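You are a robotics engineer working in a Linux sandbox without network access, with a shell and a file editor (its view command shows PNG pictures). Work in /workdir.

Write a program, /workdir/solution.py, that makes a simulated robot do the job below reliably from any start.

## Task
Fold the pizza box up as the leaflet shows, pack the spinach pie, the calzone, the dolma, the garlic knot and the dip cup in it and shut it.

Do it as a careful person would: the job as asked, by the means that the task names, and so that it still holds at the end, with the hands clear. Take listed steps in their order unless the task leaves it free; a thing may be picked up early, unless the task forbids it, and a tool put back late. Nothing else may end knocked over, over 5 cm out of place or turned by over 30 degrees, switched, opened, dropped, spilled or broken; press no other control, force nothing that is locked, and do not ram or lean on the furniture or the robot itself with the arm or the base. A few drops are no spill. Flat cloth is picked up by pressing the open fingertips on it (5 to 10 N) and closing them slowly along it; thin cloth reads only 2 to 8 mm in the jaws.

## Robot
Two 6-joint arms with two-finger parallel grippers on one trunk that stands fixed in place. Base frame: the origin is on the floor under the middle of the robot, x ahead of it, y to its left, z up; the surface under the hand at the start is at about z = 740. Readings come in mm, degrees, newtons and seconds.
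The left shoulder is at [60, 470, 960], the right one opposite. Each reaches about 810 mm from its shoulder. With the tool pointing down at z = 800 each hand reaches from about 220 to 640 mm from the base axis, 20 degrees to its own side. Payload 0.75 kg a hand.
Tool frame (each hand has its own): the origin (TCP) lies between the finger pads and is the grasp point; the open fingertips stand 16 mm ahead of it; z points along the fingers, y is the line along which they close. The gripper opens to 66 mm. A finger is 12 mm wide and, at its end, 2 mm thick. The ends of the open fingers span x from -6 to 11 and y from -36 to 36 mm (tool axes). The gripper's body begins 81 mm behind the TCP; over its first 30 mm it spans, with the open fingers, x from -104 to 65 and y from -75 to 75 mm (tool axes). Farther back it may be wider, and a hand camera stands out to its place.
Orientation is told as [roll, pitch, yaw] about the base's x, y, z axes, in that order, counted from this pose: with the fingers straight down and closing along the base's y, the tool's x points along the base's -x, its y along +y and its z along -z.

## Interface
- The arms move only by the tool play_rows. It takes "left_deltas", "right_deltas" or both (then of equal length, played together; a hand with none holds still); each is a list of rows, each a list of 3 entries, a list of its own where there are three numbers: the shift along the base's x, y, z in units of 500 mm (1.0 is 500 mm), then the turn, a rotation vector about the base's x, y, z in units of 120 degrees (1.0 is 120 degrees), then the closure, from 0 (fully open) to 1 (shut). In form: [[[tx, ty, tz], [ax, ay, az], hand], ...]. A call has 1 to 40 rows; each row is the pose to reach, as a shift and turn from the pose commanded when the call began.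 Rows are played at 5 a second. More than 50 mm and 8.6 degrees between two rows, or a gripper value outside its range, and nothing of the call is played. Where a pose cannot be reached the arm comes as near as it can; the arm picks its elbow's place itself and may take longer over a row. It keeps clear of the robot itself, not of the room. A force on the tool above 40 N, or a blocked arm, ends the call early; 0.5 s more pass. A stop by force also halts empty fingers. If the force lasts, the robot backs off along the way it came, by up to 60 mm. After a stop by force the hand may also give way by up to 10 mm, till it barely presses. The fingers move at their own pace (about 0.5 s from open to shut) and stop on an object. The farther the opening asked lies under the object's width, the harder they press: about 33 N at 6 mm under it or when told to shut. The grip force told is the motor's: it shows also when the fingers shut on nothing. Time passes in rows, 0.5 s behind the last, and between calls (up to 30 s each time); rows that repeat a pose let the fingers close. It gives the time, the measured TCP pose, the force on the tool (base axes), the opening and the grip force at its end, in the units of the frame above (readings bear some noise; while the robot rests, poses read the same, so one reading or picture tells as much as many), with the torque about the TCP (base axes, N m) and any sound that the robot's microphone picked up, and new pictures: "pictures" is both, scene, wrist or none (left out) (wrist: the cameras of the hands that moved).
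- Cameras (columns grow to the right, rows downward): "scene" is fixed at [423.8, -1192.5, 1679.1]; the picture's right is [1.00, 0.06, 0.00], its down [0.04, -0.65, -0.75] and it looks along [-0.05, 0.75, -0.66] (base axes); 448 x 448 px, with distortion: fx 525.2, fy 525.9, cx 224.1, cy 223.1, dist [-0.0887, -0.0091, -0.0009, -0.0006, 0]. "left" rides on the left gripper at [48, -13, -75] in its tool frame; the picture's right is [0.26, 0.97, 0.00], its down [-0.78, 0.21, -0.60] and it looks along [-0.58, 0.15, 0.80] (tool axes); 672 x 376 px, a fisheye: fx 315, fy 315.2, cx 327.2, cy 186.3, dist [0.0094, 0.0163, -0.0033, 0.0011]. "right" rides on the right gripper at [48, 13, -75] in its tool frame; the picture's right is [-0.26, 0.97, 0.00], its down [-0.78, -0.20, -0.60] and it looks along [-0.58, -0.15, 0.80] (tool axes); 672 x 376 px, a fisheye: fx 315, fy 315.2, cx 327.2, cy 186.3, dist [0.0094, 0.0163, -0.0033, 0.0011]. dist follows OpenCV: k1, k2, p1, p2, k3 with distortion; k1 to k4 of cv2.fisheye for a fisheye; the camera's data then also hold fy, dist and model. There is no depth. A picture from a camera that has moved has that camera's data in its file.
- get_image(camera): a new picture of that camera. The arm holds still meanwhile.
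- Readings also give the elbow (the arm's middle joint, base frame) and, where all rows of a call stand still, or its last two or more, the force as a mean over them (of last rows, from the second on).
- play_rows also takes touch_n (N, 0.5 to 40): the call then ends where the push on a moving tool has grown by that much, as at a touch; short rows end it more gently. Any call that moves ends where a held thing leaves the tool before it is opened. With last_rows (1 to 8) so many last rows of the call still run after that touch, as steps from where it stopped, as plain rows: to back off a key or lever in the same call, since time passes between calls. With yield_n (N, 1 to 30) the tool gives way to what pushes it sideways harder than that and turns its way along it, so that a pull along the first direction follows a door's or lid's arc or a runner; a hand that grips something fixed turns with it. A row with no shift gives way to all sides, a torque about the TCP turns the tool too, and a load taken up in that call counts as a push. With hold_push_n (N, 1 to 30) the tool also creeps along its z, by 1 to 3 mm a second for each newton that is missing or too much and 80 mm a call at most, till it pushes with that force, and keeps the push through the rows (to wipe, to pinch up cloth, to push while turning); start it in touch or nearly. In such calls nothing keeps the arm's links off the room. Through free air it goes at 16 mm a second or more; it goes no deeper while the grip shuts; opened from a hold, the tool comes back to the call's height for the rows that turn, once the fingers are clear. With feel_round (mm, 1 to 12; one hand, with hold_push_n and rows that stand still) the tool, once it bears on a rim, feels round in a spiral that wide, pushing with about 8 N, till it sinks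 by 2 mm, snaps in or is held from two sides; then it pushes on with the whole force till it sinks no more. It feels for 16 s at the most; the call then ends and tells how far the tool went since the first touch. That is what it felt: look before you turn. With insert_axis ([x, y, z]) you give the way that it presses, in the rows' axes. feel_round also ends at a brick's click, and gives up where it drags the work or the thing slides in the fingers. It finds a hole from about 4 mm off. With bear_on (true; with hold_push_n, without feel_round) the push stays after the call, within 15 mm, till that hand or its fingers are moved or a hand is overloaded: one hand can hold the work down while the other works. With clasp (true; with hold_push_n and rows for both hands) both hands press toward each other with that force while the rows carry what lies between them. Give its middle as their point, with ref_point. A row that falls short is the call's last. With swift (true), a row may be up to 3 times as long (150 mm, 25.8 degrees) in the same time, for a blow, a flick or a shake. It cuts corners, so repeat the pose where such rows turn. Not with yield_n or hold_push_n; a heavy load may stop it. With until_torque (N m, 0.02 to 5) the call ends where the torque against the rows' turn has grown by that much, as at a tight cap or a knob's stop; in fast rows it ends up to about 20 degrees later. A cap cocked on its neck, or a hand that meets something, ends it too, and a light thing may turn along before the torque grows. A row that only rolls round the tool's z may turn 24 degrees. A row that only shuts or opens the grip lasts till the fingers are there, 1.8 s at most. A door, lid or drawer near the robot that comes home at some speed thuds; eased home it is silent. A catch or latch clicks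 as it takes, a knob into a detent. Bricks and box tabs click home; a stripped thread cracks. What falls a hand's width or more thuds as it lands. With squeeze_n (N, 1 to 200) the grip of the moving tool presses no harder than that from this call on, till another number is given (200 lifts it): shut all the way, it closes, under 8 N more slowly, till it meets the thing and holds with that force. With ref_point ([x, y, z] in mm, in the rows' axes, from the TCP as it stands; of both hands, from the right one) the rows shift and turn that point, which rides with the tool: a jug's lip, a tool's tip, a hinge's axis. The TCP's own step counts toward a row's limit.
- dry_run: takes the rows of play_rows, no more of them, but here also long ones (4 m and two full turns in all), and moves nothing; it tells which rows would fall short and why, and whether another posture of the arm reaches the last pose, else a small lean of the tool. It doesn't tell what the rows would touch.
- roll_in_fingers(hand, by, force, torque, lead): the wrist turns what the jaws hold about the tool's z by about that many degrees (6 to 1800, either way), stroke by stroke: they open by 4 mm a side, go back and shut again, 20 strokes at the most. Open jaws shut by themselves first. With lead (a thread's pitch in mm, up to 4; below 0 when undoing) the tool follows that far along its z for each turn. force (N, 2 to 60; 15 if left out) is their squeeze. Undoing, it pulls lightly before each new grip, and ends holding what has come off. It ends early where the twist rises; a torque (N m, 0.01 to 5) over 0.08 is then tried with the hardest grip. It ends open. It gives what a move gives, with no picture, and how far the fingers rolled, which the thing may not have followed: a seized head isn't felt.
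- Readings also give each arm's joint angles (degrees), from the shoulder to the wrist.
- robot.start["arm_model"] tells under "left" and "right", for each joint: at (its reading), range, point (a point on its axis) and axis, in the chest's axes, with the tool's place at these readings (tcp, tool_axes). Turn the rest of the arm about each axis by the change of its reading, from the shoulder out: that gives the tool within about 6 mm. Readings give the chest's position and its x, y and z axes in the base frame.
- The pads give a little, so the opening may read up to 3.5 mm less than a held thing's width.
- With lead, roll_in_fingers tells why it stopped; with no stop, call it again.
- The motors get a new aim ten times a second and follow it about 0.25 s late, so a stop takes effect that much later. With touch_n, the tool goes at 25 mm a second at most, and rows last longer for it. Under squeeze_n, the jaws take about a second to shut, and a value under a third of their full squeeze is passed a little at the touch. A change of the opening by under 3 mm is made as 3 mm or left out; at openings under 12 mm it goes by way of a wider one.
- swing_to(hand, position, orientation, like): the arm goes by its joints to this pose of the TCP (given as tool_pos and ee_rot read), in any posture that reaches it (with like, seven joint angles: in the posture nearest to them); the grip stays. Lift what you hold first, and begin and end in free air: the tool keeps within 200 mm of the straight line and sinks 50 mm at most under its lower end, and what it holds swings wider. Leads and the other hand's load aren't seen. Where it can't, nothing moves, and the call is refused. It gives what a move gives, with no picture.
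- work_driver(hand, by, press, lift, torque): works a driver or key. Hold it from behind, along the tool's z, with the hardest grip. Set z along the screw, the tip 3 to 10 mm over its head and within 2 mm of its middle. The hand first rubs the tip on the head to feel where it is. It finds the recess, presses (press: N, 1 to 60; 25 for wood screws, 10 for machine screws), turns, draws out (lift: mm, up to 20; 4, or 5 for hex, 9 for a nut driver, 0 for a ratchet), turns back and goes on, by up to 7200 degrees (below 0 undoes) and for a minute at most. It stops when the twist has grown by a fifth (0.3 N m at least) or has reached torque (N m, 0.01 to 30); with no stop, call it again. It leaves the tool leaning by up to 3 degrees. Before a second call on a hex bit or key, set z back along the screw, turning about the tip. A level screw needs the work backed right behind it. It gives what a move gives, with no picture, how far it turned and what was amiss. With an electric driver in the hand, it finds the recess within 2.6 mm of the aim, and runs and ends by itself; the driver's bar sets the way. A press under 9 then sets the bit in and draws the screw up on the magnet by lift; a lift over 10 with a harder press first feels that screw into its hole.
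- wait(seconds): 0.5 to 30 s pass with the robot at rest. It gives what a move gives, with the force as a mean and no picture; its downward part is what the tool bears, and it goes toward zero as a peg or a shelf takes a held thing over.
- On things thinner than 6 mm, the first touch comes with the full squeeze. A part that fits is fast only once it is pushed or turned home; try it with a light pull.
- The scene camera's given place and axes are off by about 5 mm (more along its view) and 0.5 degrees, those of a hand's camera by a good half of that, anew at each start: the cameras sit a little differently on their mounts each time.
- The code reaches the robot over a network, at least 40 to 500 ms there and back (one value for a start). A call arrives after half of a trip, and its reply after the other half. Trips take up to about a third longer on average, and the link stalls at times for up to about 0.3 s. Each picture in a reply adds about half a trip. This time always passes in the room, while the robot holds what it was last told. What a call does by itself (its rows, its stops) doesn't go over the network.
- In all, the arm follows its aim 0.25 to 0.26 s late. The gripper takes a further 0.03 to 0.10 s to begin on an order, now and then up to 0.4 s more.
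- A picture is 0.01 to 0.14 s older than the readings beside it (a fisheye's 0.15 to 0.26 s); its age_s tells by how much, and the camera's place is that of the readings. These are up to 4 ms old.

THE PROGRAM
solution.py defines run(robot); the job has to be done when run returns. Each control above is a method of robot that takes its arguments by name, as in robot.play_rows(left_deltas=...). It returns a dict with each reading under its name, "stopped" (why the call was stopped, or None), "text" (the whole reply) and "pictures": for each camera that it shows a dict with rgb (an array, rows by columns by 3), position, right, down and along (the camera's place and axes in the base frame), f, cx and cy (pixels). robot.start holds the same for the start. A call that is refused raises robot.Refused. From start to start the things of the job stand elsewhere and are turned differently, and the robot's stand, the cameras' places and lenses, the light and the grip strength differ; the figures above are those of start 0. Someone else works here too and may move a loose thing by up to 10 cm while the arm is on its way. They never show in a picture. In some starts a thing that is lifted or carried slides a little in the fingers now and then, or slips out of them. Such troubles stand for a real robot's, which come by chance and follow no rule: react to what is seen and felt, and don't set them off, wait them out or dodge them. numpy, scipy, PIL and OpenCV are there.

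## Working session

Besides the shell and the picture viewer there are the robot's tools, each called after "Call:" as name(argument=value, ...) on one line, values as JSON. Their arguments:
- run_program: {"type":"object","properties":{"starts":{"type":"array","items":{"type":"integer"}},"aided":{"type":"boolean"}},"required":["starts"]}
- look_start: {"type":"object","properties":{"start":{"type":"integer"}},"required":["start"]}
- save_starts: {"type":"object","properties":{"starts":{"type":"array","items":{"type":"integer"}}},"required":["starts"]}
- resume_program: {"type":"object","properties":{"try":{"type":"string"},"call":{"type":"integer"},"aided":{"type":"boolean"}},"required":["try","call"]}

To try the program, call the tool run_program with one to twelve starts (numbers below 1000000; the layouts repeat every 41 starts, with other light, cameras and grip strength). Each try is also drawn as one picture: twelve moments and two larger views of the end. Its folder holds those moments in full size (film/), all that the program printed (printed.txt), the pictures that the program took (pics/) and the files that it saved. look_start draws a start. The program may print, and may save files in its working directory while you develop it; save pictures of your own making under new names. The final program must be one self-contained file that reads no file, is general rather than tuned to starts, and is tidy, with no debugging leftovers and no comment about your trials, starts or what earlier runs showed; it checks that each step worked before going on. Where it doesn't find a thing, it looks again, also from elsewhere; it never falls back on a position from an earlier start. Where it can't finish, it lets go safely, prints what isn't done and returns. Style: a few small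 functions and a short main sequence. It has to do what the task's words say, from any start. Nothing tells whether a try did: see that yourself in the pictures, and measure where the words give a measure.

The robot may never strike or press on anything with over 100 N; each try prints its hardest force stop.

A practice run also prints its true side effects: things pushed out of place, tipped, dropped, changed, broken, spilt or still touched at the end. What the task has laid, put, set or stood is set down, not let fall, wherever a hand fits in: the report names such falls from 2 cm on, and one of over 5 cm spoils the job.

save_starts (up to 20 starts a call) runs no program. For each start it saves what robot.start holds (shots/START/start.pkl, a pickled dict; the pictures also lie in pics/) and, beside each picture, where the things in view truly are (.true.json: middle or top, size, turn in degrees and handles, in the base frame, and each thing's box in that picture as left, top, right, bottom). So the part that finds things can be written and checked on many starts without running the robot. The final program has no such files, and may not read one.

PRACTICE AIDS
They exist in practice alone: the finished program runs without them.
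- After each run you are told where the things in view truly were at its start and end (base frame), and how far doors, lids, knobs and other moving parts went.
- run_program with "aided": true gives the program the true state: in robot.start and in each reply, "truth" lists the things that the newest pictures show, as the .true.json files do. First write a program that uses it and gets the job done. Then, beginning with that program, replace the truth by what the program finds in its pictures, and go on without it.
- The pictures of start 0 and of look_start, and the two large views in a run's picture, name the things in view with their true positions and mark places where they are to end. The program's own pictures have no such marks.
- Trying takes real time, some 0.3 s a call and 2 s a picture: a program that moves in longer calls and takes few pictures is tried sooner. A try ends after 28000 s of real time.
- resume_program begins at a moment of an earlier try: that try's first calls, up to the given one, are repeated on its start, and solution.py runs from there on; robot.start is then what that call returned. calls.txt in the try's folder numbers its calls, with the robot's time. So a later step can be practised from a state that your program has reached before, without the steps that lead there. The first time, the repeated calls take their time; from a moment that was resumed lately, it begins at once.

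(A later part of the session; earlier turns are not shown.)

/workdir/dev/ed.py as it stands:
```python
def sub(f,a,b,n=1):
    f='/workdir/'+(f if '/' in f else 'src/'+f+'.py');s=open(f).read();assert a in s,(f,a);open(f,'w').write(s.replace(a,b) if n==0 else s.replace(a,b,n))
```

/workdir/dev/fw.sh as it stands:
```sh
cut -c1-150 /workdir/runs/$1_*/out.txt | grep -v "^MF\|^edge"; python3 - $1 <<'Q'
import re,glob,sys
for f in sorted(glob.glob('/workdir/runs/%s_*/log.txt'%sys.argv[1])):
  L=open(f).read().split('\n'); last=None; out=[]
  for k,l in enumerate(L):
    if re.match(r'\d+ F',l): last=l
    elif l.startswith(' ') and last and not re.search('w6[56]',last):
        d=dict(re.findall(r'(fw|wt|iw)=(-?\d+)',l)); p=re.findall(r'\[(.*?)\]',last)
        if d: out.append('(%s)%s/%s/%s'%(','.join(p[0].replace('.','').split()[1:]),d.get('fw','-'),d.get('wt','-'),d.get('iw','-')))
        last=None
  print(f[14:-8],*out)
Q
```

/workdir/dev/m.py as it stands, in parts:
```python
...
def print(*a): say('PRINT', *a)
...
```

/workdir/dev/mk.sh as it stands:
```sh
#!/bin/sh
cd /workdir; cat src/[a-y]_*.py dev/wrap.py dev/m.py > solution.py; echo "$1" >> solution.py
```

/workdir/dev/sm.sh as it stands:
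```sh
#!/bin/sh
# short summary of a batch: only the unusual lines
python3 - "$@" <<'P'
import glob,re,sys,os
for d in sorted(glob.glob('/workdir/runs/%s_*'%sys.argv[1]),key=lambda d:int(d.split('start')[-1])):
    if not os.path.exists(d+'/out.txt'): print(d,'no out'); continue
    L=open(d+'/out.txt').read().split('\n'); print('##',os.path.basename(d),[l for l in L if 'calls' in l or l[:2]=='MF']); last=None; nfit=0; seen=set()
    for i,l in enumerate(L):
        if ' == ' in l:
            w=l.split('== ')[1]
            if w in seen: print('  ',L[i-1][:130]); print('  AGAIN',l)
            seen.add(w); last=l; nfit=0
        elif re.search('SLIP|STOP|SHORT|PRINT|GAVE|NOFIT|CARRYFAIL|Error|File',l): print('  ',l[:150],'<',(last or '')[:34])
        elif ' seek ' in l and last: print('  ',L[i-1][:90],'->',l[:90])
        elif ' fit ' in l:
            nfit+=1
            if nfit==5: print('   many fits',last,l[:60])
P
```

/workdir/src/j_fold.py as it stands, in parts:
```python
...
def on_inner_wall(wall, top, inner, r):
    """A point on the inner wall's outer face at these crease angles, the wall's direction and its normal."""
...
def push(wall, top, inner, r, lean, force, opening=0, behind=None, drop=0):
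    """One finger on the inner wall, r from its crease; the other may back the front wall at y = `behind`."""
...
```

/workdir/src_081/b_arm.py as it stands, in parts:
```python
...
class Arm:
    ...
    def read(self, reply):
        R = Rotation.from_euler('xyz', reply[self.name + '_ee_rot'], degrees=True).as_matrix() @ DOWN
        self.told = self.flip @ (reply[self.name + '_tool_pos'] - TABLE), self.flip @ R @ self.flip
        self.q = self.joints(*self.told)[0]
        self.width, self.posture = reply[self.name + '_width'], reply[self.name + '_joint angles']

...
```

Call:
run_program(starts=[23,21,7,105,64], aided=true)

```text
start 23: the program ran to its end; ended at 934 s after 310 calls; force stops 0; side effects: none; picture: runs/100_start23/film.png
truly, at the start (base frame, mm): pizza box middle [337.0, 52.0, 741.0], turned 178.0 degrees; spinach pie middle [243.0, 362.0, 751.0], turned 65.0 degrees; pizza box inside top [337.0, 50.0, 743.0], turned 178.0 degrees; calzone middle [375.0, 367.0, 751.0], turned -30.0 degrees; dolma middle [483.0, -364.0, 750.0], turned 101.0 degrees; garlic knot middle [281.0, -408.0, 751.0], turned -11.0 degrees; dip cup middle [580.0, 348.0, 752.0], turned -110.0 degrees; pizza box back wall middle [334.0, -69.0, 741.0], turned to -0.0 degrees (shut 90.0, open 0.0); pizza box lid middle [330.0, -185.0, 741.0], turned to 0.0 degrees (shut 90.0, open 0.0); pizza box left back ear middle [450.0, -72.0, 741.0], turned to 0.0 degrees (shut 90.0, open 0.0); pizza box right back ear middle [218.0, -66.0, 741.0], turned to 0.0 degrees (shut 90.0, open 0.0); pizza box inner wall middle [342.0, 228.0, 741.0], turned to 0.0 degrees (shut 90.0, open 0.0); pizza box left lid wing middle [437.0, -192.0, 741.0], turned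 to 0.0 degrees (shut 90.0, open 0.0); pizza box wall top middle [341.0, 201.0, 741.0], turned to -0.0 degrees (shut 90.0, open 0.0); pizza box right lid wing middle [224.0, -186.0, 741.0], turned to 0.0 degrees (shut 90.0, open 0.0); pizza box front wall middle [341.0, 173.0, 741.0], turned to -0.0 degrees (shut 90.0, open 0.0)
truly, at the end (base frame, mm): pizza box middle [363.0, 136.0, 742.0], turned 179.0 degrees; spinach pie middle [230.0, 433.0, 751.0], turned 95.0 degrees; pizza box inside top [363.0, 135.0, 743.0], turned 179.0 degrees; calzone middle [404.0, 468.0, 751.0], turned 0.0 degrees; dolma middle [483.0, -364.0, 750.0], turned 101.0 degrees; garlic knot middle [281.0, -408.0, 751.0], turned -11.0 degrees; dip cup middle [502.0, 455.0, 752.0], turned -109.0 degrees; pizza box wall top middle [365.0, 230.0, 791.0], turned to 89.5 degrees (shut 90.0, open 0.0); pizza box front wall middle [365.0, 233.0, 766.0], turned to 89.4 degrees (shut 90.0, open 0.0); pizza box inner wall middle [365.0, 226.0, 766.0], turned to 89.7 degrees (shut 90.0, open 0.0); pizza box lid flap middle [358.0, -212.0, 742.0], turned to 0.2 degrees (shut 90.0, open 0.0); pizza box right side middle [272.0, 138.0, 766.0], turned to 89.8 degrees (shut 90.0, open 0.0); pizza box left side middle [455.0, 135.0, 766.0], turned to 90.1 degrees (shut 90.0, open 0.0); pizza box lid middle [360.0, -101.0, 741.0], turned to 0.1 degrees (shut 90.0, open 0.0); pizza box right lid wing middle [253.0, -102.0, 742.0], turned to 0.2 degrees (shut 90.0, open 0.0); pizza box left lid wing middle [466.0, -106.0, 742.0], turned to 0.2 degrees (shut 90.0, open 0.0)
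truly, parts that move: pizza box back wall turns from 90 (shut) to 0 (open) degrees: -0 at the start, -4.3 to 1.3 on the way, -0.1 at the end; pizza box lid turns from 90 (shut) to 0 (open) degrees: 0 at the start, -0.1 to 3.7 on the way, 0.1 at the end; pizza box left back ear turns from 90 (shut) to 0 (open) degrees: 0 at the start, -75.6 to 157.4 on the way, 93.7 at the end; pizza box right back ear turns from 90 (shut) to 0 (open) degrees: 0 at the start, -63.2 to 158.4 on the way, 93.8 at the end; pizza box inner wall turns from 90 (shut) to 0 (open) degrees: 0 at the start, 0 to 110.2 on the way, 89.7 at the end; pizza box left lid wing turns from 90 (shut) to 0 (open) degrees: 0 at the start, 0 to 0.2 on the way, 0.2 at the end; pizza box wall top turns from 90 (shut) to 0 (open) degrees: -0 at the start, -0 to 93.2 on the way, 89.5 at the end; pizza box right lid wing turns from 90 (shut) to 0 (open) degrees: 0 at the start, 0 to 0.2 on the way, 0.2 at the end

start 21: the program ran to its end; ended at 1000 s after 337 calls; force stops 0; side effects: none; picture: runs/100_start21/film.png
truly, at the start (base frame, mm): pizza box middle [402.0, -59.0, 741.0], turned 12.0 degrees; spinach pie middle [604.0, 326.0, 751.0], turned 136.0 degrees; pizza box inside top [401.0, -58.0, 743.0], turned 12.0 degrees; calzone middle [451.0, 350.0, 751.0], turned -53.0 degrees; dolma middle [287.0, -296.0, 750.0], turned 47.0 degrees; garlic knot middle [240.0, -199.0, 751.0], turned 43.0 degrees; dip cup middle [331.0, 458.0, 752.0], turned -72.0 degrees; pizza box left side middle [288.0, -84.0, 741.0], turned to 0.0 degrees (shut 90.0, open 0.0); pizza box left back ear middle [262.0, 34.0, 741.0], turned to 0.0 degrees (shut 90.0, open 0.0); pizza box left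 front ear middle [314.0, -204.0, 741.0], turned to -0.0 degrees (shut 90.0, open 0.0); pizza box lid middle [351.0, 173.0, 741.0], turned to 0.0 degrees (shut 90.0, open 0.0); pizza box right lid wing middle [454.0, 199.0, 741.0], turned to 0.0 degrees (shut 90.0, open 0.0); pizza box lid flap middle [327.0, 281.0, 741.0], turned to 0.0 degrees (shut 90.0, open 0.0); pizza box back wall middle [376.0, 59.0, 741.0], turned to -0.0 degrees (shut 90.0, open 0.0); pizza box front wall middle [428.0, -178.0, 741.0], turned to -0.0 degrees (shut 90.0, open 0.0); pizza box wall top middle [434.0, -205.0, 741.0], turned to -0.0 degrees (shut 90.0, open 0.0)
truly, at the end (base frame, mm): pizza box middle [349.0, -141.0, 742.0], turned -1.0 degrees; spinach pie middle [604.0, 326.0, 751.0], turned 136.0 degrees; pizza box inside top [349.0, -139.0, 743.0], turned -1.0 degrees; calzone middle [399.0, 401.0, 751.0], turned 92.0 degrees; dolma middle [396.0, -453.0, 750.0], turned 91.0 degrees; garlic knot middle [332.0, -448.0, 751.0], turned -136.0 degrees; dip cup middle [331.0, 458.0, 752.0], turned -72.0 degrees; pizza box wall top middle [346.0, -235.0, 790.0], turned to 90.6 degrees (shut 90.0, open 0.0); pizza box front wall middle [346.0, -238.0, 766.0], turned to 89.4 degrees (shut 90.0, open 0.0); pizza box inner wall middle [347.0, -231.0, 766.0], turned to 88.6 degrees (shut 90.0, open 0.0); pizza box left front ear middle [284.0, -233.0, 766.0], turned to 89.6 degrees (shut 90.0, open 0.0); pizza box lid flap middle [358.0, 207.0, 742.0], turned to 0.2 degrees (shut 90.0, open 0.0); pizza box left side middle [257.0, -139.0, 766.0], turned to 90.0 degrees (shut 90.0, open 0.0); pizza box right side middle [440.0, -144.0, 766.0], turned to 90.0 degrees (shut 90.0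, open 0.0); pizza box lid middle [355.0, 96.0, 741.0], turned to 0.1 degrees (shut 90.0, open 0.0); pizza box left lid wing middle [249.0, 102.0, 742.0], turned to 0.2 degrees (shut 90.0, open 0.0)
truly, parts that move: pizza box left side turns from 90 (shut) to 0 (open) degrees: 0 at the start, 0 to 157.2 on the way, 90 at the end; pizza box left back ear turns from 90 (shut) to 0 (open) degrees: 0 at the start, -66.8 to 158.2 on the way, 94.4 at the end; pizza box left front ear turns from 90 (shut) to 0 (open) degrees: -0 at the start, -66.9 to 147.7 on the way, 89.6 at the end; pizza box lid turns from 90 (shut) to 0 (open) degrees: 0 at the start, -0.2 to 2.6 on the way, 0.1 at the end; pizza box right lid wing turns from 90 (shut) to 0 (open) degrees: 0 at the start, 0 to 0.3 on the way, 0.2 at the end; pizza box lid flap turns from 90 (shut) to 0 (open) degrees: 0 at the start, 0 to 0.2 on the way, 0.2 at the end; pizza box back wall turns from 90 (shut) to 0 (open) degrees: -0 at the start, -3.3 to 1.5 on the way, -0.1 at the end; pizza box front wall turns from 90 (shut) to 0 (open) degrees: -0 at the start, -0 to 90.5 on the way, 89.4 at the end

start 7: the program ran to its end; ended at 1007 s after 346 calls; force stops 0; side effects: none; picture: runs/100_start7/film.png
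truly, at the start (base frame, mm): pizza box middle [329.0, -4.0, 741.0], turned -159.0 degrees; spinach pie middle [297.0, 339.0, 751.0], turned -12.0 degrees; pizza box inside top [329.0, -6.0, 743.0], turned -159.0 degrees; calzone middle [447.0, 321.0, 751.0], turned 36.0 degrees; dolma middle [236.0, -330.0, 750.0], turned -56.0 degrees; garlic knot middle [285.0, -485.0, 751.0], turned 79.0 degrees; dip cup middle [531.0, 201.0, 752.0], turned -20.0 degrees; pizza box back wall middle [373.0, -117.0, 741.0], turned to -0.0 degrees (shut 90.0, open 0.0); pizza box right back ear middle [264.0, -159.0, 741.0], turned to 0.0 degrees (shut 90.0, open 0.0); pizza box lid middle [414.0, -226.0, 741.0], turned to 0.0 degrees (shut 90.0, open 0.0); pizza box right side middle [220.0, -46.0, 741.0], turned to 0.0 degrees (shut 90.0, open 0.0); pizza box right lid wing middle [316.0, -267.0, 741.0], turned to 0.0 degrees (shut 90.0, open 0.0); pizza box left back ear middle [480.0, -75.0, 741.0], turned to 0.0 degrees (shut 90.0, open 0.0); pizza box left lid wing middle [515.0, -190.0, 741.0], turned to 0.0 degrees (shut 90.0, open 0.0); pizza box left side middle [437.0, 38.0, 741.0], turned to 0.0 degrees (shut 90.0, open 0.0); pizza box wall top middle [275.0, 135.0, 741.0], turned to -0.0 degrees (shut 90.0, open 0.0)
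truly, at the end (base frame, mm): pizza box middle [356.0, 134.0, 742.0], turned 180.0 degrees; spinach pie middle [404.0, 466.0, 751.0], turned -2.0 degrees; pizza box inside top [356.0, 133.0, 743.0], turned 180.0 degrees; calzone middle [323.0, 466.0, 751.0], turned -180.0 degrees; dolma middle [401.0, -435.0, 750.0], turned -89.0 degrees; garlic knot middle [285.0, -485.0, 751.0], turned 79.0 degrees; dip cup middle [484.0, 452.0, 752.0], turned 11.0 degrees; pizza box wall top middle [356.0, 228.0, 791.0], turned to 88.1 degrees (shut 90.0, open 0.0); pizza box front wall middle [356.0, 231.0, 766.0], turned to 89.4 degrees (shut 90.0, open 0.0); pizza box inner wall middle [356.0, 224.0, 767.0], turned to 91.1 degrees (shut 90.0, open 0.0); pizza box lid flap middle [355.0, -214.0, 742.0], turned to 0.3 degrees (shut 90.0, open 0.0); pizza box right side middle [265.0, 135.0, 766.0], turned to 90.5 degrees (shut 90.0, open 0.0); pizza box left side middle [448.0, 134.0, 766.0], turned to 90.2 degrees (shut 90.0, open 0.0); pizza box lid middle [355.0, -103.0, 741.0], turned to 0.1 degrees (shut 90.0, open 0.0); pizza box right lid wing middle [249.0, -106.0, 742.0], turned to 0.2 degrees (shut 90.0, open 0.0); pizza box left lid wing middle [462.0, -107.0, 742.0], turned to 0.4 degrees (shut 90.0, open 0.0)
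truly, parts that move: pizza box back wall turns from 90 (shut) to 0 (open) degrees: -0 at the start, -2.3 to 0.4 on the way, -0.1 at the end; pizza box right back ear turns from 90 (shut) to 0 (open) degrees: 0 at the start, -54.8 to 158.9 on the way, 94.6 at the end; pizza box lid turns from 90 (shut) to 0 (open) degrees: 0 at the start, -0.2 to 1.9 on the way, 0.1 at the end; pizza box right side turns from 90 (shut) to 0 (open) degrees: 0 at the start, 0 to 153.5 on the way, 90.5 at the end; pizza box right lid wing turns from 90 (shut) to 0 (open) degrees: 0 at the start, 0 to 0.3 on the way, 0.2 at the end; pizza box left back ear turns from 90 (shut) to 0 (open) degrees: 0 at the start, -73 to 157.6 on the way, 92.9 at the end; pizza box left lid wing turns from 90 (shut) to 0 (open) degrees: 0 at the start, 0 to 0.6 on the way, 0.4 at the end; pizza box left side turns from 90 (shut) to 0 (open) degrees: 0 at the start, 0 to 159.1 on the way, 90.2 at the end

start 105: the program ran to its end; ended at 815 s after 284 calls; force stops 0; side effects: none; picture: runs/100_start105/film.png
truly, at the start (base frame, mm): pizza box middle [337.0, 52.0, 741.0], turned 178.0 degrees; spinach pie middle [243.0, 362.0, 751.0], turned 65.0 degrees; pizza box inside top [337.0, 50.0, 743.0], turned 178.0 degrees; calzone middle [375.0, 367.0, 751.0], turned -30.0 degrees; dolma middle [483.0, -364.0, 750.0], turned 101.0 degrees; garlic knot middle [281.0, -408.0, 751.0], turned -11.0 degrees; dip cup middle [580.0, 348.0, 752.0], turned -110.0 degrees; pizza box back wall middle [334.0, -69.0, 741.0], turned to -0.0 degrees (shut 90.0, open 0.0); pizza box lid middle [330.0, -185.0, 741.0], turned to 0.0 degrees (shut 90.0, open 0.0); pizza box left back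 ear middle [450.0, -72.0, 741.0], turned to 0.0 degrees (shut 90.0, open 0.0); pizza box right back ear middle [218.0, -66.0, 741.0], turned to 0.0 degrees (shut 90.0, open 0.0); pizza box left lid wing middle [437.0, -192.0, 741.0], turned to 0.0 degrees (shut 90.0, open 0.0); pizza box inner wall middle [342.0, 228.0, 741.0], turned to 0.0 degrees (shut 90.0, open 0.0); pizza box wall top middle [341.0, 201.0, 741.0], turned to -0.0 degrees (shut 90.0, open 0.0); pizza box front wall middle [341.0, 173.0, 741.0], turned to -0.0 degrees (shut 90.0, open 0.0); pizza box right lid wing middle [224.0, -186.0, 741.0], turned to 0.0 degrees (shut 90.0, open 0.0)
truly, at the end (base frame, mm): pizza box middle [363.0, 144.0, 742.0], turned -179.0 degrees; spinach pie middle [325.0, 464.0, 751.0], turned 180.0 degrees; pizza box inside top [363.0, 142.0, 743.0], turned -179.0 degrees; calzone middle [404.0, 465.0, 751.0], turned 0.0 degrees; dolma middle [396.0, -387.0, 750.0], turned 0.0 degrees; garlic knot middle [281.0, -408.0, 751.0], turned -11.0 degrees; dip cup middle [504.0, 448.0, 752.0], turned -110.0 degrees; pizza box wall top middle [361.0, 237.0, 790.0], turned to 91.5 degrees (shut 90.0, open 0.0); pizza box front wall middle [361.0, 241.0, 766.0], turned to 89.4 degrees (shut 90.0, open 0.0); pizza box inner wall middle [361.0, 233.0, 766.0], turned to 87.7 degrees (shut 90.0, open 0.0); pizza box lid flap middle [369.0, -205.0, 742.0], turned to 0.1 degrees (shut 90.0, open 0.0); pizza box right side middle [271.0, 142.0, 766.0], turned to 90.0 degrees (shut 90.0, open 0.0); pizza box left side middle [454.0, 145.0, 766.0], turned to 90.4 degrees (shut 90.0, open 0.0); pizza box lid middle [367.0, -93.0, 741.0], turned to 0.1 degrees (shut 90.0, open 0.0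); pizza box right lid wing middle [261.0, -99.0, 742.0], turned to 0.2 degrees (shut 90.0, open 0.0); pizza box left lid wing middle [473.0, -95.0, 742.0], turned to 0.2 degrees (shut 90.0, open 0.0)
truly, parts that move: pizza box back wall turns from 90 (shut) to 0 (open) degrees: -0 at the start, -2.6 to 0.8 on the way, -0.1 at the end; pizza box lid turns from 90 (shut) to 0 (open) degrees: 0 at the start, -0.1 to 2.4 on the way, 0.1 at the end; pizza box left back ear turns from 90 (shut) to 0 (open) degrees: 0 at the start, -73 to 157.5 on the way, 94.1 at the end; pizza box right back ear turns from 90 (shut) to 0 (open) degrees: 0 at the start, -70 to 158 on the way, 93.7 at the end; pizza box left lid wing turns from 90 (shut) to 0 (open) degrees: 0 at the start, 0 to 0.2 on the way, 0.2 at the end; pizza box inner wall turns from 90 (shut) to 0 (open) degrees: 0 at the start, 0 to 108.6 on the way, 87.7 at the end; pizza box wall top turns from 90 (shut) to 0 (open) degrees: -0 at the start, -0 to 97.7 on the way, 91.5 at the end; pizza box front wall turns from 90 (shut) to 0 (open) degrees: -0 at the start, -0 to 90.5 on the way, 89.4 at the end

start 64: the program ran to its end; ended at 932 s after 287 calls; force stops 0; side effects: none; picture: runs/100_start64/film.png
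truly, at the start (base frame, mm): pizza box middle [337.0, 52.0, 741.0], turned 178.0 degrees; spinach pie middle [243.0, 362.0, 751.0], turned 65.0 degrees; pizza box inside top [337.0, 50.0, 743.0], turned 178.0 degrees; calzone middle [375.0, 367.0, 751.0], turned -30.0 degrees; dolma middle [483.0, -364.0, 750.0], turned 101.0 degrees; garlic knot middle [281.0, -408.0, 751.0], turned -11.0 degrees; dip cup middle [580.0, 348.0, 752.0], turned -110.0 degrees; pizza box back wall middle [334.0, -69.0, 741.0], turned to -0.0 degrees (shut 90.0, open 0.0); pizza box left back ear middle [450.0, -72.0, 741.0], turned to 0.0 degrees (shut 90.0, open 0.0); pizza box lid middle [330.0, -185.0, 741.0], turned to 0.0 degrees (shut 90.0, open 0.0); pizza box right back ear middle [218.0, -66.0, 741.0], turned to 0.0 degrees (shut 90.0, open 0.0); pizza box left lid wing middle [437.0, -192.0, 741.0], turned to 0.0 degrees (shut 90.0, open 0.0); pizza box left side middle [453.0, 48.0, 741.0], turned to 0.0 degrees (shut 90.0, open 0.0); pizza box right lid wing middle [224.0, -186.0, 741.0], turned to 0.0 degrees (shut 90.0, open 0.0); pizza box right side middle [221.0, 55.0, 741.0], turned to 0.0 degrees (shut 90.0, open 0.0); leaflet middle [621.0, -98.0, 873.0], turned -89.0 degrees
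truly, at the end (base frame, mm): pizza box middle [355.0, 149.0, 742.0], turned -178.0 degrees; spinach pie middle [319.0, 467.0, 751.0], turned -180.0 degrees; pizza box inside top [355.0, 147.0, 743.0], turned -178.0 degrees; calzone middle [400.0, 468.0, 751.0], turned 0.0 degrees; dolma middle [483.0, -364.0, 750.0], turned 101.0 degrees; garlic knot middle [281.0, -408.0, 751.0], turned -11.0 degrees; dip cup middle [501.0, 452.0, 752.0], turned -109.0 degrees; pizza box wall top middle [351.0, 242.0, 790.0], turned to 90.9 degrees (shut 90.0, open 0.0); pizza box front wall middle [351.0, 246.0, 766.0], turned to 89.4 degrees (shut 90.0, open 0.0); pizza box inner wall middle [351.0, 238.0, 766.0], turned to 88.3 degrees (shut 90.0, open 0.0); pizza box lid flap middle [367.0, -200.0, 742.0], turned to 0.2 degrees (shut 90.0, open 0.0); pizza box right side middle [264.0, 146.0, 766.0], turned to 91.0 degrees (shut 90.0, open 0.0); pizza box left side middle [446.0, 152.0, 766.0], turned to 90.1 degrees (shut 90.0, open 0.0); pizza box lid middle [363.0, -88.0, 741.0], turned to 0.1 degrees (shut 90.0, open 0.0); pizza box right lid wing middle [257.0, -95.0, 742.0], turned to 0.2 degrees (shut 90.0, open 0.0); pizza box right back ear middle [294.0, 55.0, 766.0], turned to 93.4 degrees (shut 90.0, open 0.0)
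truly, parts that move: pizza box back wall turns from 90 (shut) to 0 (open) degrees: -0 at the start, -1.5 to 0.2 on the way, -0.2 at the end; pizza box left back ear turns from 90 (shut) to 0 (open) degrees: 0 at the start, -76.1 to 157.9 on the way, 93 at the end; pizza box lid turns from 90 (shut) to 0 (open) degrees: 0 at the start, -0.2 to 1.2 on the way, 0.1 at the end; pizza box right back ear turns from 90 (shut) to 0 (open) degrees: 0 at the start, -65.9 to 157.8 on the way, 93.4 at the end; pizza box left lid wing turns from 90 (shut) to 0 (open) degrees: 0 at the start, 0 to 0.3 on the way, 0.2 at the end; pizza box left side turns from 90 (shut) to 0 (open) degrees: 0 at the start, 0 to 160.1 on the way, 90.1 at the end; pizza box right lid wing turns from 90 (shut) to 0 (open) degrees: 0 at the start, 0 to 0.3 on the way, 0.2 at the end; pizza box right side turns from 90 (shut) to 0 (open) degrees: 0 at the start, 0 to 156.9 on the way, 91 at the end
```

```bash
cd /workdir; grep -H "RAISED" runs/100_*/out.txt; sh dev/sm.sh 100
```

```text
runs/100_start105/out.txt:RAISED [0, 19, 1] [' 0.5 2.2 -1 ', '-0.8 -3.6 -0.5']
runs/100_start21/out.txt:RAISED [0, 19, 2] ['0.3 1.5 0.8', '-3.8 -3.6 -1.9']
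runs/100_start23/out.txt:RAISED [0, 20, 1] [' 0.3 2.1 -0.3', '-1.8 -4.5 0.5']
runs/100_start64/out.txt:RAISED [0, 11, 0] [' 0 2 -0.4', '-5.4 -9.7 0.2']
runs/100_start7/out.txt:RAISED [1, 22, 1] [' 0.2 1.7 -0.8', '-0.4 -2.4 -1.4']
## 100_start7 ['MF 45 0.0 0.0 0.0 0.0', '346 calls 485 s real']
   many fits 17 == bring the blank within reach 136 fit 408 0.001 [401 137 1.] [-0.8 -0.4 0.1]
   146 SLIP [32 11 7.] < 136 == fold the near side up
   296 fit 387 0.001 [362 148 2.] [-0.8 -1.3 0.3] fw=9/6 wt=-5/22 iw=27/2
  AGAIN 296 == roll the front wall in
   322 STOP stopped in row 11 (left hand): the held thing left the tool; the commanded pose is now the measured one < 296 == roll the front wall in
## 100_start21 ['MF 45 0.0 0.0 0.0 0.0', '337 calls 473 s real']
   many fits 35 == bring the blank within reach 154 fit 2027 0.001 [402 135 -0.] [ 4.2 2.7 -0.1]
   316 STOP stopped in row 4 (right hand): the held thing left the tool; the commanded pose is now the measured one < 295 == roll the front wall in
## 100_start23 ['MF 39 0.0 0.0 0.0 0.0', '310 calls 464 s real']
   33 see spina [238 380 215.] 0.17 d=20 [ 8 -53.]  -> 46 seek ('spin', 224, 432, 95)
   285 STOP stopped in row 4 (left hand): the held thing left the tool; the commanded pose is now the measured one < 264 == roll the front wall in
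## 100_start64 ['MF 37 0.0 0.0 0.0 0.0', '287 calls 436 s real']
## 100_start105 ['MF 35 0.0 0.0 0.0 0.0', '284 calls 406 s real']
```

```bash
cd /workdir; grep -n "== roll" -A6 runs/100_start7/out.txt | cut -c1-200; awk '$1>=270 && $1<=335' runs/100_start7/log.txt | grep " F \| K " | cut -c1-110
```

```text
42:265 == roll the front wall in
43-RAISED [1, 22, 1] [' 0.2 1.7 -0.8', '-0.4 -2.4 -1.4']
44-296 fit 387 0.001 [362 148 2.] [-0.8 -1.3 0.3] fw=9/6 wt=-5/22 iw=27/2
45:296 == roll the front wall in
46-311 fit 403 0.001 [355 131 -0.] [-0.9 -1.8 0.2] wt=-5/22 iw=27/2
47-322 STOP stopped in row 11 (left hand): the held thing left the tool; the commanded pose is now the measured one
48-330 anchor left [ 3 -3 5.]
49-333 anchor right [2 4 7.]
50-335 fit 503 0.001 [356 132 -0.] [-0.6 -1.9 -0 ] fw=87/90 wt=90/79 iw=90/100
51-335 == press the front wall home
271 F [ -0 175 24.] e[-1.2 0.9 1.8] F[0 0 0.] w57.8 
272 F [ -0 175 12.] e[-0.9 0.8 0.5] F[0 0 0.] w57.8 
272 K [ -0 -45 4.] e[-0.4 -1 -0.3] F[ 0 0 -20.] w0.0 
273 F [ -0 175 4.] e[-3.3 2.3 -2.9] F[ 0 0 -7.] w57.8 
273 K [ -0 -45 4.] e[-0.4 -1 -0.3] F[ 0 0 -20.] w0.0 
274 F [ 0 169 4.] e[-3.9 -1.3 -1.5] F[ -0 -14 -4.] w60.2 
274 K [ -0 -45 4.] e[-0.3 -0.9 -0.6] F[ 0 8 -20.] w0.0 
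275 F [ -4 157 40.] e[ 0.2 1.7 -0.8] F[ 0 -9 -1.] w59.9 
275 K [ -0 -45 4.] e[-0.2 -0.9 -0.5] F[ -0 5 -20.] w0.0 
276 F [ -4 138 56.] e[-0.4 -2.4 -1.4] F[ 0 -8 -5.] w58.9 
276 K [ -0 -45 4.] e[-0.2 -0.8 -0.4] F[ -0 4 -20.] w0.0 
277 F [ -4 177 50.] e[ 1.5 -0.7 1 ] F[0 0 0.] w58.1 
277 K [ -0 -45 4.] e[-0.3 -0.7 -0.3] F[ 0 0 -20.] w0.0 
279 F [ 0 196 0.] e[-1.3 0.7 0.5] F[0 0 0.] w0.0 
280 F [ 0 143 74.] e[0.8 1.5 0.8] F[ 0 -2 0.] w0.0 
281 F [ 0 103 65.] e[-2.3 -1.4 -1.2] F[-0 -2 -2.] w59.9 
282 F [-0 80 43.] e[-3.1 2.9 -3.2] F[ 0 -0 -4.] w54.0 
283 F [ 0 85 11.] e[-0.2 9.9 -3 ] F[-0 4 -2.] w27.0 
284 F [-0 85 3.] e[-2.8 7.7 -2.3] F[ 0 0 -7.] w27.8 
285 F [-0 86 5.] e[-0.7 0.5 0.3] F[0 0 0.] w27.0 
286 F [-0 95 4.] e[-0.5 3.1 -1.4] F[ 0 0 -4.] w0.0 
287 F [-0 94 5.] e[-3 4.7 -4.6] F[ 0 0 -10.] w0.0 
288 F [-0 94 5.] e[-3.3 3.7 -4.3] F[ 0 0 -10.] w0.0 
289 F [-0 94 5.] e[-4.2 5.2 -4.6] F[ 0 0 -10.] w0.0 
290 F [-0 94 5.] e[-3.7 5 -4.4] F[ 0 0 -10.] w0.0 
291 F [-0 94 5.] e[-4.4 5.7 -4.5] F[ 0 0 -10.] w0.0 
292 F [ 0 93 75.] e[-0.5 0.9 -1.7] F[0 0 0.] w25.9 
293 F [ 0 170 170.] e[ 1.7 -0.5 1 ] F[0 0 0.] w65.9 
295 K [ -0 -330 170.] e[ 0.2 -0.2 0.4] F[0 0 0.] w65.6 
297 F [360 198 80.] e[-0.1 1.6 0.7] F[0 0 0.] w0.0 
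299 F [360 198 20.] e[-0.3 1.2 0.4] F[0 0 0.] w0.0 
300 F [360 198 4.] e[-3.8 3 -3 ] F[ 0 0 -10.] w0.0 
302 K [371 -82 80.] e[ 0.1 -0.5 0.1] F[0 0 0.] w0.0 
304 K [371 -82 20.] e[ 0.4 -1.8 0.4] F[0 0 0.] w0.0 
305 K [371 -82 4.] e[-2.7 -2.1 -0.9] F[ 0 0 -10.] w0.0 
307 F [352 178 4.] e[-1.3 6.1 -2.9] F[ -1 -3 -10.] w0.0 
307 K [ 349 -100 4.] e[-0.7 -3.7 -0.9] F[ -3 -2 -10.] w0.0 
308 F [352 178 29.] e[-0.5 1.4 0.1] F[0 0 0.] w0.0 
308 K [ 349 -100 29.] e[ 0.2 -0.5 -0.4] F[0 0 0.] w0.0 
309 F [ 0 170 170.] e[ 0.1 -0.1 0 ] F[0 0 0.] w65.9 
310 K [ 0 -330 170.] e[1.1 0.2 1 ] F[0 0 0.] w65.6 
312 K [ 0 -45 80.] e[-0.4 -0.2 0.3] F[0 0 0.] w0.0 
314 K [ 0 -45 20.] e[ 0.6 -0.4 0.9] F[0 0 0.] w0.0 
315 K [ 0 -45 4.] e[ 0.3 -1.6 -0.3] F[ 0 0 -20.] w0.0 
317 F [ -0 215 40.] e[-0.5 -0 -0.2] F[0 0 0.] w0.0 
318 F [ 0 196 0.] e[-2.6 0.8 -0.2] F[0 0 0.] w0.0 
319 F [ -0 143 74.] e[-1.2 0.8 -1 ] F[-0 -2 0.] w0.0 
320 F [ 0 103 65.] e[-1.6 -1.7 0.4] F[-0 -2 -2.] w60.5 
321 F [ 0 80 43.] e[-1.8 1.7 -2 ] F[-0 -0 -4.] w54.0 
323 F [-0 85 11.] e[0.5 1.5 1.6] F[-0 4 -2.] w27.3 
324 F [-0 85 3.] e[ 2.5 -1.4 3 ] F[ 0 0 -7.] w27.3 
325 F [-0 86 5.] e[ 2.1 -0.9 3.9] F[0 0 0.] w27.8 
326 F [-0 95 4.] e[ 2.5 -4 6.9] F[ 0 0 -4.] w13.2 
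327 F [ 0 94 5.] e[2.8 0.3 5 ] F[ 0 0 -10.] w10.8 click, click
328 F [-0 93 75.] e[ 3.2 -2.7 4 ] F[0 0 0.] w25.7 
329 F [-0 93 88.] e[ 3.6 -3.1 4.9] F[0 0 0.] w25.7 
331 F [ 0 170 170.] e[ 0.5 -0.2 0.6] F[0 0 0.] w65.6 
332 K [ 0 -45 88.] e[ 3.3 6.7 11.1] F[0 0 0.] w0.0 
334 K [ 0 -330 170.] e[1 0.5 0.2] F[0 0 0.] w65.6 
```

```bash
cd /workdir; sh dev/mk.sh "RESUME=('100_start7',265); LAST=4; TRIES=1; TRACE=('stand_front',)"; cat dev/ed.py
```

```text
def sub(f,a,b,n=1):
    f='/workdir/'+(f if '/' in f else 'src/'+f+'.py');s=open(f).read();assert a in s,(f,a);open(f,'w').write(s.replace(a,b) if n==0 else s.replace(a,b,n))
```

Call:
resume_program(try="100_start7", call=265, aided=true)

```text
start 7: the program ran to its end; ended at 876 s after 35 calls; force stops 1, the hardest at 45 N; side effects: none; picture: runs/101_start7/film.png
truly, at the start (base frame, mm): pizza box middle [329.0, -4.0, 741.0], turned -159.0 degrees; spinach pie middle [297.0, 339.0, 751.0], turned -12.0 degrees; pizza box inside top [329.0, -6.0, 743.0], turned -159.0 degrees; calzone middle [447.0, 321.0, 751.0], turned 36.0 degrees; dolma middle [236.0, -330.0, 750.0], turned -56.0 degrees; garlic knot middle [285.0, -485.0, 751.0], turned 79.0 degrees; dip cup middle [531.0, 201.0, 752.0], turned -20.0 degrees; pizza box back wall middle [373.0, -117.0, 741.0], turned to -0.0 degrees (shut 90.0, open 0.0); pizza box right back ear middle [264.0, -159.0, 741.0], turned to 0.0 degrees (shut 90.0, open 0.0); pizza box lid middle [414.0, -226.0, 741.0], turned to 0.0 degrees (shut 90.0, open 0.0); pizza box right side middle [220.0, -46.0, 741.0], turned to 0.0 degrees (shut 90.0, open 0.0); pizza box right lid wing middle [316.0, -267.0, 741.0], turned to 0.0 degrees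 (shut 90.0, open 0.0); pizza box left back ear middle [480.0, -75.0, 741.0], turned to 0.0 degrees (shut 90.0, open 0.0); pizza box left lid wing middle [515.0, -190.0, 741.0], turned to 0.0 degrees (shut 90.0, open 0.0); pizza box left side middle [437.0, 38.0, 741.0], turned to 0.0 degrees (shut 90.0, open 0.0); pizza box wall top middle [275.0, 135.0, 741.0], turned to -0.0 degrees (shut 90.0, open 0.0)
truly, at the end (base frame, mm): pizza box middle [365.0, 148.0, 741.0], turned -178.0 degrees; spinach pie middle [404.0, 466.0, 751.0], turned -2.0 degrees; pizza box inside top [365.0, 146.0, 743.0], turned -178.0 degrees; calzone middle [323.0, 466.0, 751.0], turned -180.0 degrees; dolma middle [401.0, -435.0, 750.0], turned -89.0 degrees; garlic knot middle [285.0, -485.0, 751.0], turned 79.0 degrees; dip cup middle [484.0, 452.0, 752.0], turned 11.0 degrees; pizza box inner wall middle [360.0, 296.0, 782.0], turned to 4.2 degrees (shut 90.0, open 0.0); pizza box wall top middle [360.0, 293.0, 755.0], turned to 68.2 degrees (shut 90.0, open 0.0); pizza box lid flap middle [375.0, -201.0, 742.0], turned to 0.3 degrees (shut 90.0, open 0.0); pizza box right front ear middle [301.0, 240.0, 765.0], turned to 87.7 degrees (shut 90.0, open 0.0); pizza box front wall middle [361.0, 269.0, 747.0], turned to 11.8 degrees (shut 90.0, open 0.0); pizza box left front ear middle [424.0, 244.0, 766.0], turned to 88.5 degrees (shut 90.0, open 0.0); pizza box lid middle [372.0, -89.0, 742.0], turned to -0.0 degrees (shut 90.0, open 0.0); pizza box left lid wing middle [478.0, -89.0, 742.0], turned to 0.4 degrees (shut 90.0, open 0.0); pizza box right lid wing middle [266.0, -96.0, 742.0], turned to 0.2 degrees (shut 90.0, open 0.0)
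truly, parts that move: pizza box back wall turns from 90 (shut) to 0 (open) degrees: -0 at the start, -2.3 to 0.4 on the way, 0 at the end; pizza box right back ear turns from 90 (shut) to 0 (open) degrees: 0 at the start, -54.8 to 158.9 on the way, 94.7 at the end; pizza box lid turns from 90 (shut) to 0 (open) degrees: 0 at the start, -0.2 to 1.9 on the way, -0 at the end; pizza box right side turns from 90 (shut) to 0 (open) degrees: 0 at the start, 0 to 153.5 on the way, 91.9 at the end; pizza box right lid wing turns from 90 (shut) to 0 (open) degrees: 0 at the start, 0 to 0.3 on the way, 0.2 at the end; pizza box left back ear turns from 90 (shut) to 0 (open) degrees: 0 at the start, -73 to 157.6 on the way, 92.9 at the end; pizza box left lid wing turns from 90 (shut) to 0 (open) degrees: 0 at the start, 0 to 0.6 on the way, 0.4 at the end; pizza box left side turns from 90 (shut) to 0 (open) degrees: 0 at the start, 0 to 159.1 on the way, 90.5 at the end
```

```bash
cd /workdir; sh dev/fw.sh 101; grep " F " runs/101_start7/log.txt | cut -c1-100 | tail -24
```

```text
265 == roll the front wall in
291 STOP stopped in row 3 (left hand): the force on the tool passed its limit at 45 N (the readings are from after the 
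PRINT roll the front wall in: stopped in row 3 (left hand): the force on the tool passed its limit at 45 N (the readings are from after the stop); the
295 anchor left [-1 1 -0.]
298 anchor right [0 0 1.]
300 fit 499 0.001 [364 147 2.] [-0.5 -0.9 -0 ] fw=13/12 wt=68/68 iw=5/4
GAVE UP could not roll the front wall in in 1 tries
300 calls 38 s real
101_start7 (158,39)8/14/13 (138,55)2/52/17 (177,50)-/22/- (212,25)-/22/- (210,0)-/22/- (196,0)-/22/- (197,9)-/22/- (187,33)6/29/6 (169,56)14/40/9 (143,74)29/48/12 (132,77)28/52/13 (116,75)24/63/14 (103,65)20/80/13 (89,57)20/105/13 (85,51)20/114/13 (80,43)18/123/5 (255,86)12/68/4 (108,88)12/68/4
271 F [ -0 175 24.] e[-1.3 0.3 1.3] F[0 0 0.] w57.8 
272 F [ -0 175 12.] e[-1.4 0.2 0.1] F[0 0 0.] w57.8 
273 F [ -0 175 4.] e[-4 2.2 -2.8] F[ 0 0 -7.] w57.8 
274 F [ 0 169 4.] e[-5 -1 -2.] F[ -0 -14 -4.] w60.2 
275 F [ -5 158 39.] e[ 0.1 2.5 -1.3] F[ 0 -9 -1.] w59.7 
276 F [ -5 138 55.] e[-0.6 -2.4 -0.9] F[ 0 -8 -5.] w58.6 
277 F [ -5 177 50.] e[ 1.4 -0.5 1.5] F[0 0 0.] w57.8 
278 F [ 0 212 25.] e[ 0.4 1.8 -0.8] F[0 0 0.] w0.0 
279 F [ 0 210 0.] e[0.4 1.1 1.1] F[0 0 0.] w0.0 
280 F [ 0 196 0.] e[-2.6 0.7 0.2] F[0 0 0.] w0.0 
281 F [ -0 197 9.] e[ 1.6 -0.3 0.5] F[ 0 -1 2.] w0.0 
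282 F [ -0 187 33.] e[ 0 0.4 -0.6] F[-0 -2 2.] w0.0 
283 F [ -0 169 56.] e[-1 1.3 -0 ] F[-0 -2 1.] w0.0 
284 F [ 0 143 74.] e[-1.5 1.3 -0.2] F[ 0 -2 0.] w0.0 
285 F [ 0 132 77.] e[-1 -0.6 0 ] F[ 0 -3 -0.] w20.2 
286 F [ 0 116 75.] e[ 0.3 1.9 -0.2] F[-0 -3 -1.] w40.5 
287 F [ 0 103 65.] e[-0.1 2.5 -0.5] F[-0 -2 -2.] w59.7 
288 F [ 0 89 57.] e[ 0.1 3.8 -1.7] F[ 0 -1 -3.] w57.0 
289 F [-0 85 51.] e[ 0.1 4.2 -1.2] F[ 0 -1 -3.] w54.5 
290 F [-0 80 43.] e[0.9 9.7 3.1] F[ 0 -0 -4.] w54.3 
292 F [359 255 86.] e[-2.4 1.3 -1.3] F[0 0 0.] w55.4 
294 F [ 3 108 88.] e[-2.4 1.4 -1.7] F[0 0 0.] w55.4 
296 F [ 0 170 170.] e[0.3 0.1 0.8] F[0 0 0.] w65.9 
```

```bash
cd /workdir; for f in $(grep -l "fw=" runs/*/log.txt); do n=$(grep -c "fw=" $f); if grep -q "F \[ *-\?0 143 74" $f && [ $(grep -A1 "F \[ *-\?0 143 74" $f | grep -c "wt=") -gt 0 ]; then echo -n "$f: "; for p in "187 33" "169 56" "143 74" "132 77" "116 75" "103 65" "89 57" "80 43"; do grep -A1 "F \[ *-\?0 $p" $f | grep "wt=" | head -1 | python3 -c "
import sys,re
d=dict(re.findall(r'(fw|wt|iw)=(-?\d+)',sys.stdin.read())); print('%s/%s/%s'%(d.get('fw','-'),d.get('wt','-'),d.get('iw','-')),end=' ')"; done; echo; fi; done | tail -20
```

```text
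runs/080_start25/log.txt: -/-/- -/-/- 33/40/12 -/-/- -/-/- 88/33/9 -/-/- 90/79/13 
runs/080_start3/log.txt: -/-/- -/-/- 34/41/14 -/-/- -/-/- 78/46/16 -/-/- 84/81/17 
runs/080_start4/log.txt: -/-/- -/-/- 35/37/14 -/-/- -/-/- 85/35/13 -/-/- 90/75/16 
runs/080_start6/log.txt: -/-/- -/-/- 34/40/12 -/-/- -/-/- 90/32/8 -/-/- 90/80/12 
runs/080_start9/log.txt: -/-/- -/-/- 41/30/13 -/-/- -/-/- 90/27/11 -/-/- 90/77/15 
runs/086_start2052/log.txt: -/-/- -/-/- 33/38/14 -/-/- -/-/- 88/33/11 -/-/- 90/76/15 
runs/086_start2058/log.txt: -/-/- -/-/- 37/36/12 -/-/- -/-/- 90/31/8 -/-/- 90/80/12 
runs/090_start1/log.txt: -/-/- -/-/- 34/44/9 -/-/- -/-/- 78/50/11 -/-/- 84/85/11 
runs/093_start6/log.txt: -/-/- -/-/- 32/40/14 -/-/- -/-/- 88/33/10 -/-/- 90/78/14 
runs/094_start12/log.txt: -/-/- -/-/- 34/43/12 -/-/- -/-/- 76/50/14 -/-/- 82/83/15 
runs/094_start21/log.txt: -/-/- -/-/- 36/34/14 -/-/- -/-/- 90/28/10 -/-/- 90/77/15 
runs/094_start3/log.txt: -/-/- -/-/- 40/34/11 -/-/- -/-/- 80/43/16 -/-/- 88/76/16 
runs/094_start7/log.txt: -/-/- -/-/- 34/22/34 -/-/- -/-/- 77/26/40 -/-/- 86/33/64 
runs/096_start7/log.txt: 7/29/6 17/39/10 33/44/12 48/43/11 66/43/11 76/49/14 82/59/14 80/83/14 
runs/100_start105/log.txt: -/-/- -/-/- 32/44/11 -/-/- -/-/- 84/41/10 -/-/- 90/79/12 
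runs/100_start21/log.txt: -/-/- -/-/- 32/43/11 -/-/- -/-/- 80/45/12 -/-/- 90/78/13 
runs/100_start23/log.txt: -/-/- -/-/- 30/46/12 -/-/- -/-/- 74/53/12 -/-/- 81/86/12 
runs/100_start64/log.txt: -/-/- -/-/- 39/32/12 -/-/- -/-/- 90/30/10 -/-/- 90/77/13 
runs/100_start7/log.txt: -/-/- -/-/- 29/48/12 -/-/- -/-/- 8/22/2 -/-/- 8/22/2 
runs/101_start7/log.txt: 6/29/6 14/40/9 29/48/12 28/52/13 24/63/14 20/80/13 20/105/13 18/123/5 
```

```bash
cd /workdir; cat src/[a-y]_*.py > /tmp/lib.py; cd /tmp; python3 - <<'E'
from lib import *
def c(w,t,i,r,drop=0):
    p=on_inner_wall(w,t,i,r)[0]+[0,2*(w+t+i<150),-drop]; return tuple(p[1:].round().astype(int).tolist())
print('old',[c(*a,46,12) for a in ((2, 17, 3), (12, 24, 6), (25, 28, 10), (42, 30, 12))],[c(*a,34) for a in ((55,32,12),(70,36,12),(83,42,12),(87,55,13),(87,66,14))],c(88,78,14,36))
for r in (42,):
  print('r',r,[c(*a,r,12) for a in ((2, 17, 3), (12, 24, 6), (25, 28, 10), (42, 30, 12))])
print('new',[c(*a) for a in ((0,10,0,48),(7,29,6,40),(17,39,10,35),(31,44,12,33),(46,45,12,33),(60,45,12,33),(72,46,12,33),(83,48,12,33),(87,56,13,34))])
def rof(state,P):
    o,al,n=on_inner_wall(*state,0); d=np.r_[0,P]-o; return round(d@al,1),round(d@n,1)
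print(rof((48,43,11),(123,82)),rof((66,43,11),(99,85)),rof((76,49,14),(77,80)))
E
```

```text
old [(197, 9), (187, 33), (169, 56), (143, 74)] [(123, 82), (99, 85), (77, 80), (64, 70), (60, 63)] (56, 54)
r 42 [(193, 8), (184, 31), (167, 52), (143, 70)]
new [(202, 10), (183, 37), (165, 53), (146, 66), (126, 76), (108, 81), (90, 80), (75, 76), (63, 70)]
(np.float64(37.8), np.float64(-0.2)) (np.float64(35.7), np.float64(-1.5)) (np.float64(37.5), np.float64(0.3))
```

```bash
cd /workdir/dev; python3 - <<'E'
from ed import sub
sub('j_fold',"push(*angles, 46, 32, 2.5, drop=12)","push(*angles, 42, 32, 2.5, drop=12)")
sub('j_fold',"push(55, 32, 12, 34, 30, 3, 20), push(70, 36, 12, 34, 30, 3, 40), push(83, 42, 12, 34, 30, 3, 60)","push(55, 32, 12, 30, 30, 3, 20), push(70, 36, 12, 30, 30, 3, 40), push(83, 42, 12, 30, 30, 3, 60)")
sub('j_fold',"push(87, 55, 13, 34, 28, 3.5, 57)","push(87, 55, 13, 32, 28, 3.5, 57)")
E
cd ..; sh dev/mk.sh "RESUME=('100_start7',265); LAST=4; TRIES=1; TRACE=('stand_front',)"
```

```text
(no output)
```

Call:
resume_program(try="100_start7", call=265, aided=true)

```text
start 7: the program ran to its end; ended at 913 s after 46 calls; force stops 0; side effects: none; picture: runs/102_start7/film.png
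truly, at the start (base frame, mm): pizza box middle [329.0, -4.0, 741.0], turned -159.0 degrees; spinach pie middle [297.0, 339.0, 751.0], turned -12.0 degrees; pizza box inside top [329.0, -6.0, 743.0], turned -159.0 degrees; calzone middle [447.0, 321.0, 751.0], turned 36.0 degrees; dolma middle [236.0, -330.0, 750.0], turned -56.0 degrees; garlic knot middle [285.0, -485.0, 751.0], turned 79.0 degrees; dip cup middle [531.0, 201.0, 752.0], turned -20.0 degrees; pizza box back wall middle [373.0, -117.0, 741.0], turned to -0.0 degrees (shut 90.0, open 0.0); pizza box right back ear middle [264.0, -159.0, 741.0], turned to 0.0 degrees (shut 90.0, open 0.0); pizza box lid middle [414.0, -226.0, 741.0], turned to 0.0 degrees (shut 90.0, open 0.0); pizza box right side middle [220.0, -46.0, 741.0], turned to 0.0 degrees (shut 90.0, open 0.0); pizza box right lid wing middle [316.0, -267.0, 741.0], turned to 0.0 degrees (shut 90.0, open 0.0); pizza box left back ear middle [480.0, -75.0, 741.0], turned to 0.0 degrees (shut 90.0, open 0.0); pizza box left lid wing middle [515.0, -190.0, 741.0], turned to 0.0 degrees (shut 90.0, open 0.0); pizza box left side middle [437.0, 38.0, 741.0], turned to 0.0 degrees (shut 90.0, open 0.0); pizza box wall top middle [275.0, 135.0, 741.0], turned to -0.0 degrees (shut 90.0, open 0.0)
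truly, at the end (base frame, mm): pizza box middle [363.0, 150.0, 742.0], turned -178.0 degrees; spinach pie middle [404.0, 466.0, 751.0], turned -2.0 degrees; pizza box inside top [363.0, 149.0, 743.0], turned -178.0 degrees; calzone middle [323.0, 466.0, 751.0], turned -180.0 degrees; dolma middle [401.0, -435.0, 750.0], turned -89.0 degrees; garlic knot middle [285.0, -485.0, 751.0], turned 79.0 degrees; dip cup middle [484.0, 452.0, 752.0], turned 11.0 degrees; pizza box wall top middle [360.0, 244.0, 791.0], turned to 89.4 degrees (shut 90.0, open 0.0); pizza box front wall middle [360.0, 247.0, 766.0], turned to 89.4 degrees (shut 90.0, open 0.0); pizza box inner wall middle [360.0, 240.0, 766.0], turned to 89.7 degrees (shut 90.0, open 0.0); pizza box lid flap middle [375.0, -198.0, 742.0], turned to 0.3 degrees (shut 90.0, open 0.0); pizza box right side middle [272.0, 147.0, 766.0], turned to 90.5 degrees (shut 90.0, open 0.0); pizza box left side middle [454.0, 154.0, 766.0], turned to 90.1 degrees (shut 90.0, open 0.0); pizza box right lid wing middle [265.0, -94.0, 742.0], turned to 0.2 degrees (shut 90.0, open 0.0); pizza box lid middle [371.0, -87.0, 741.0], turned to 0.1 degrees (shut 90.0, open 0.0); pizza box right back ear middle [302.0, 57.0, 766.0], turned to 94.6 degrees (shut 90.0, open 0.0)
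truly, parts that move: pizza box back wall turns from 90 (shut) to 0 (open) degrees: -0 at the start, -0.2 to 0.2 on the way, -0.2 at the end; pizza box right back ear turns from 90 (shut) to 0 (open) degrees: 0 at the start, 0 to 94.7 on the way, 94.6 at the end; pizza box lid turns from 90 (shut) to 0 (open) degrees: 0 at the start, -0.1 to 0.1 on the way, 0.1 at the end; pizza box right side turns from 90 (shut) to 0 (open) degrees: 0 at the start, 0 to 90.5 on the way, 90.5 at the end; pizza box right lid wing turns from 90 (shut) to 0 (open) degrees: 0 at the start, 0 to 0.2 on the way, 0.2 at the end; pizza box left back ear turns from 90 (shut) to 0 (open) degrees: 0 at the start, 0 to 92.9 on the way, 92.9 at the end; pizza box left lid wing turns from 90 (shut) to 0 (open) degrees: 0 at the start, 0 to 0.4 on the way, 0.4 at the end; pizza box left side turns from 90 (shut) to 0 (open) degrees: 0 at the start, 0 to 90.1 on the way, 90.1 at the end
```

```bash
cd /workdir; sh dev/fw.sh 102
```

```text
265 == roll the front wall in
300 fit 520 0.001 [362 148 2.] [-0.9 -1.7 0.2] fw=88/90 wt=90/80 iw=90/99
300 == press the front wall home
309 fit 525 0.001 [362 149 2.] [-0.8 -1.7 0.1] fw=87/89 wt=90/89 iw=90/90
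DONE
311 calls 55 s real
102_start7 (158,39)8/14/13 (138,55)2/52/17 (177,50)-/22/- (212,25)-/22/- (210,0)-/22/- (196,0)-/22/- (193,8)-/22/3 (184,31)7/30/6 (167,52)16/40/9 (143,70)31/46/11 (132,73)46/48/12 (118,71)59/50/13 (106,62)71/55/13 (91,56)79/62/13 (85,51)80/70/14 (80,43)81/82/14 (85,11)89/97/62 (85,3)89/96/63 (86,5)89/96/61 (95,4)90/70/110 (94,5)90/80/101 (93,75)90/80/99 (91,80)90/80/99 (91,62)90/80/99 (91,53)90/80/99 (91,52)89/89/90 (92,80)89/89/90
```

```bash
cd /workdir/dev; python3 - <<'E'
from ed import sub
sub('j_fold',"push(87, 55, 13, 32, 28, 3.5, 57), push(87, 66, 14, 34, 26, 3.5, behind=109),\n               push(88, 78, 14, 36, 24, 4.5, behind=104)","push(87, 55, 13, 30, 28, 3.5, 57), push(87, 66, 14, 31, 26, 3.5, behind=109),\n               push(88, 78, 14, 33, 24, 4.5, behind=104)")
sub('j_fold',"((90, 16, 38, 20), (94, 30, 41, 12)","((90, 16, 36, 20), (94, 30, 40, 12)")
E
cd ..; grep -n "==" runs/100_*/out.txt | grep roll; sh dev/mk.sh "RESUME=('100_start7',265); LAST=4; TRIES=1; TRACE=('stand_front','roll_front')"
```

```text
runs/100_start105/out.txt:40:244 == roll the front wall in
runs/100_start21/out.txt:42:295 == roll the front wall in
runs/100_start23/out.txt:37:264 == roll the front wall in
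runs/100_start64/out.txt:37:247 == roll the front wall in
runs/100_start7/out.txt:42:265 == roll the front wall in
runs/100_start7/out.txt:45:296 == roll the front wall in
```

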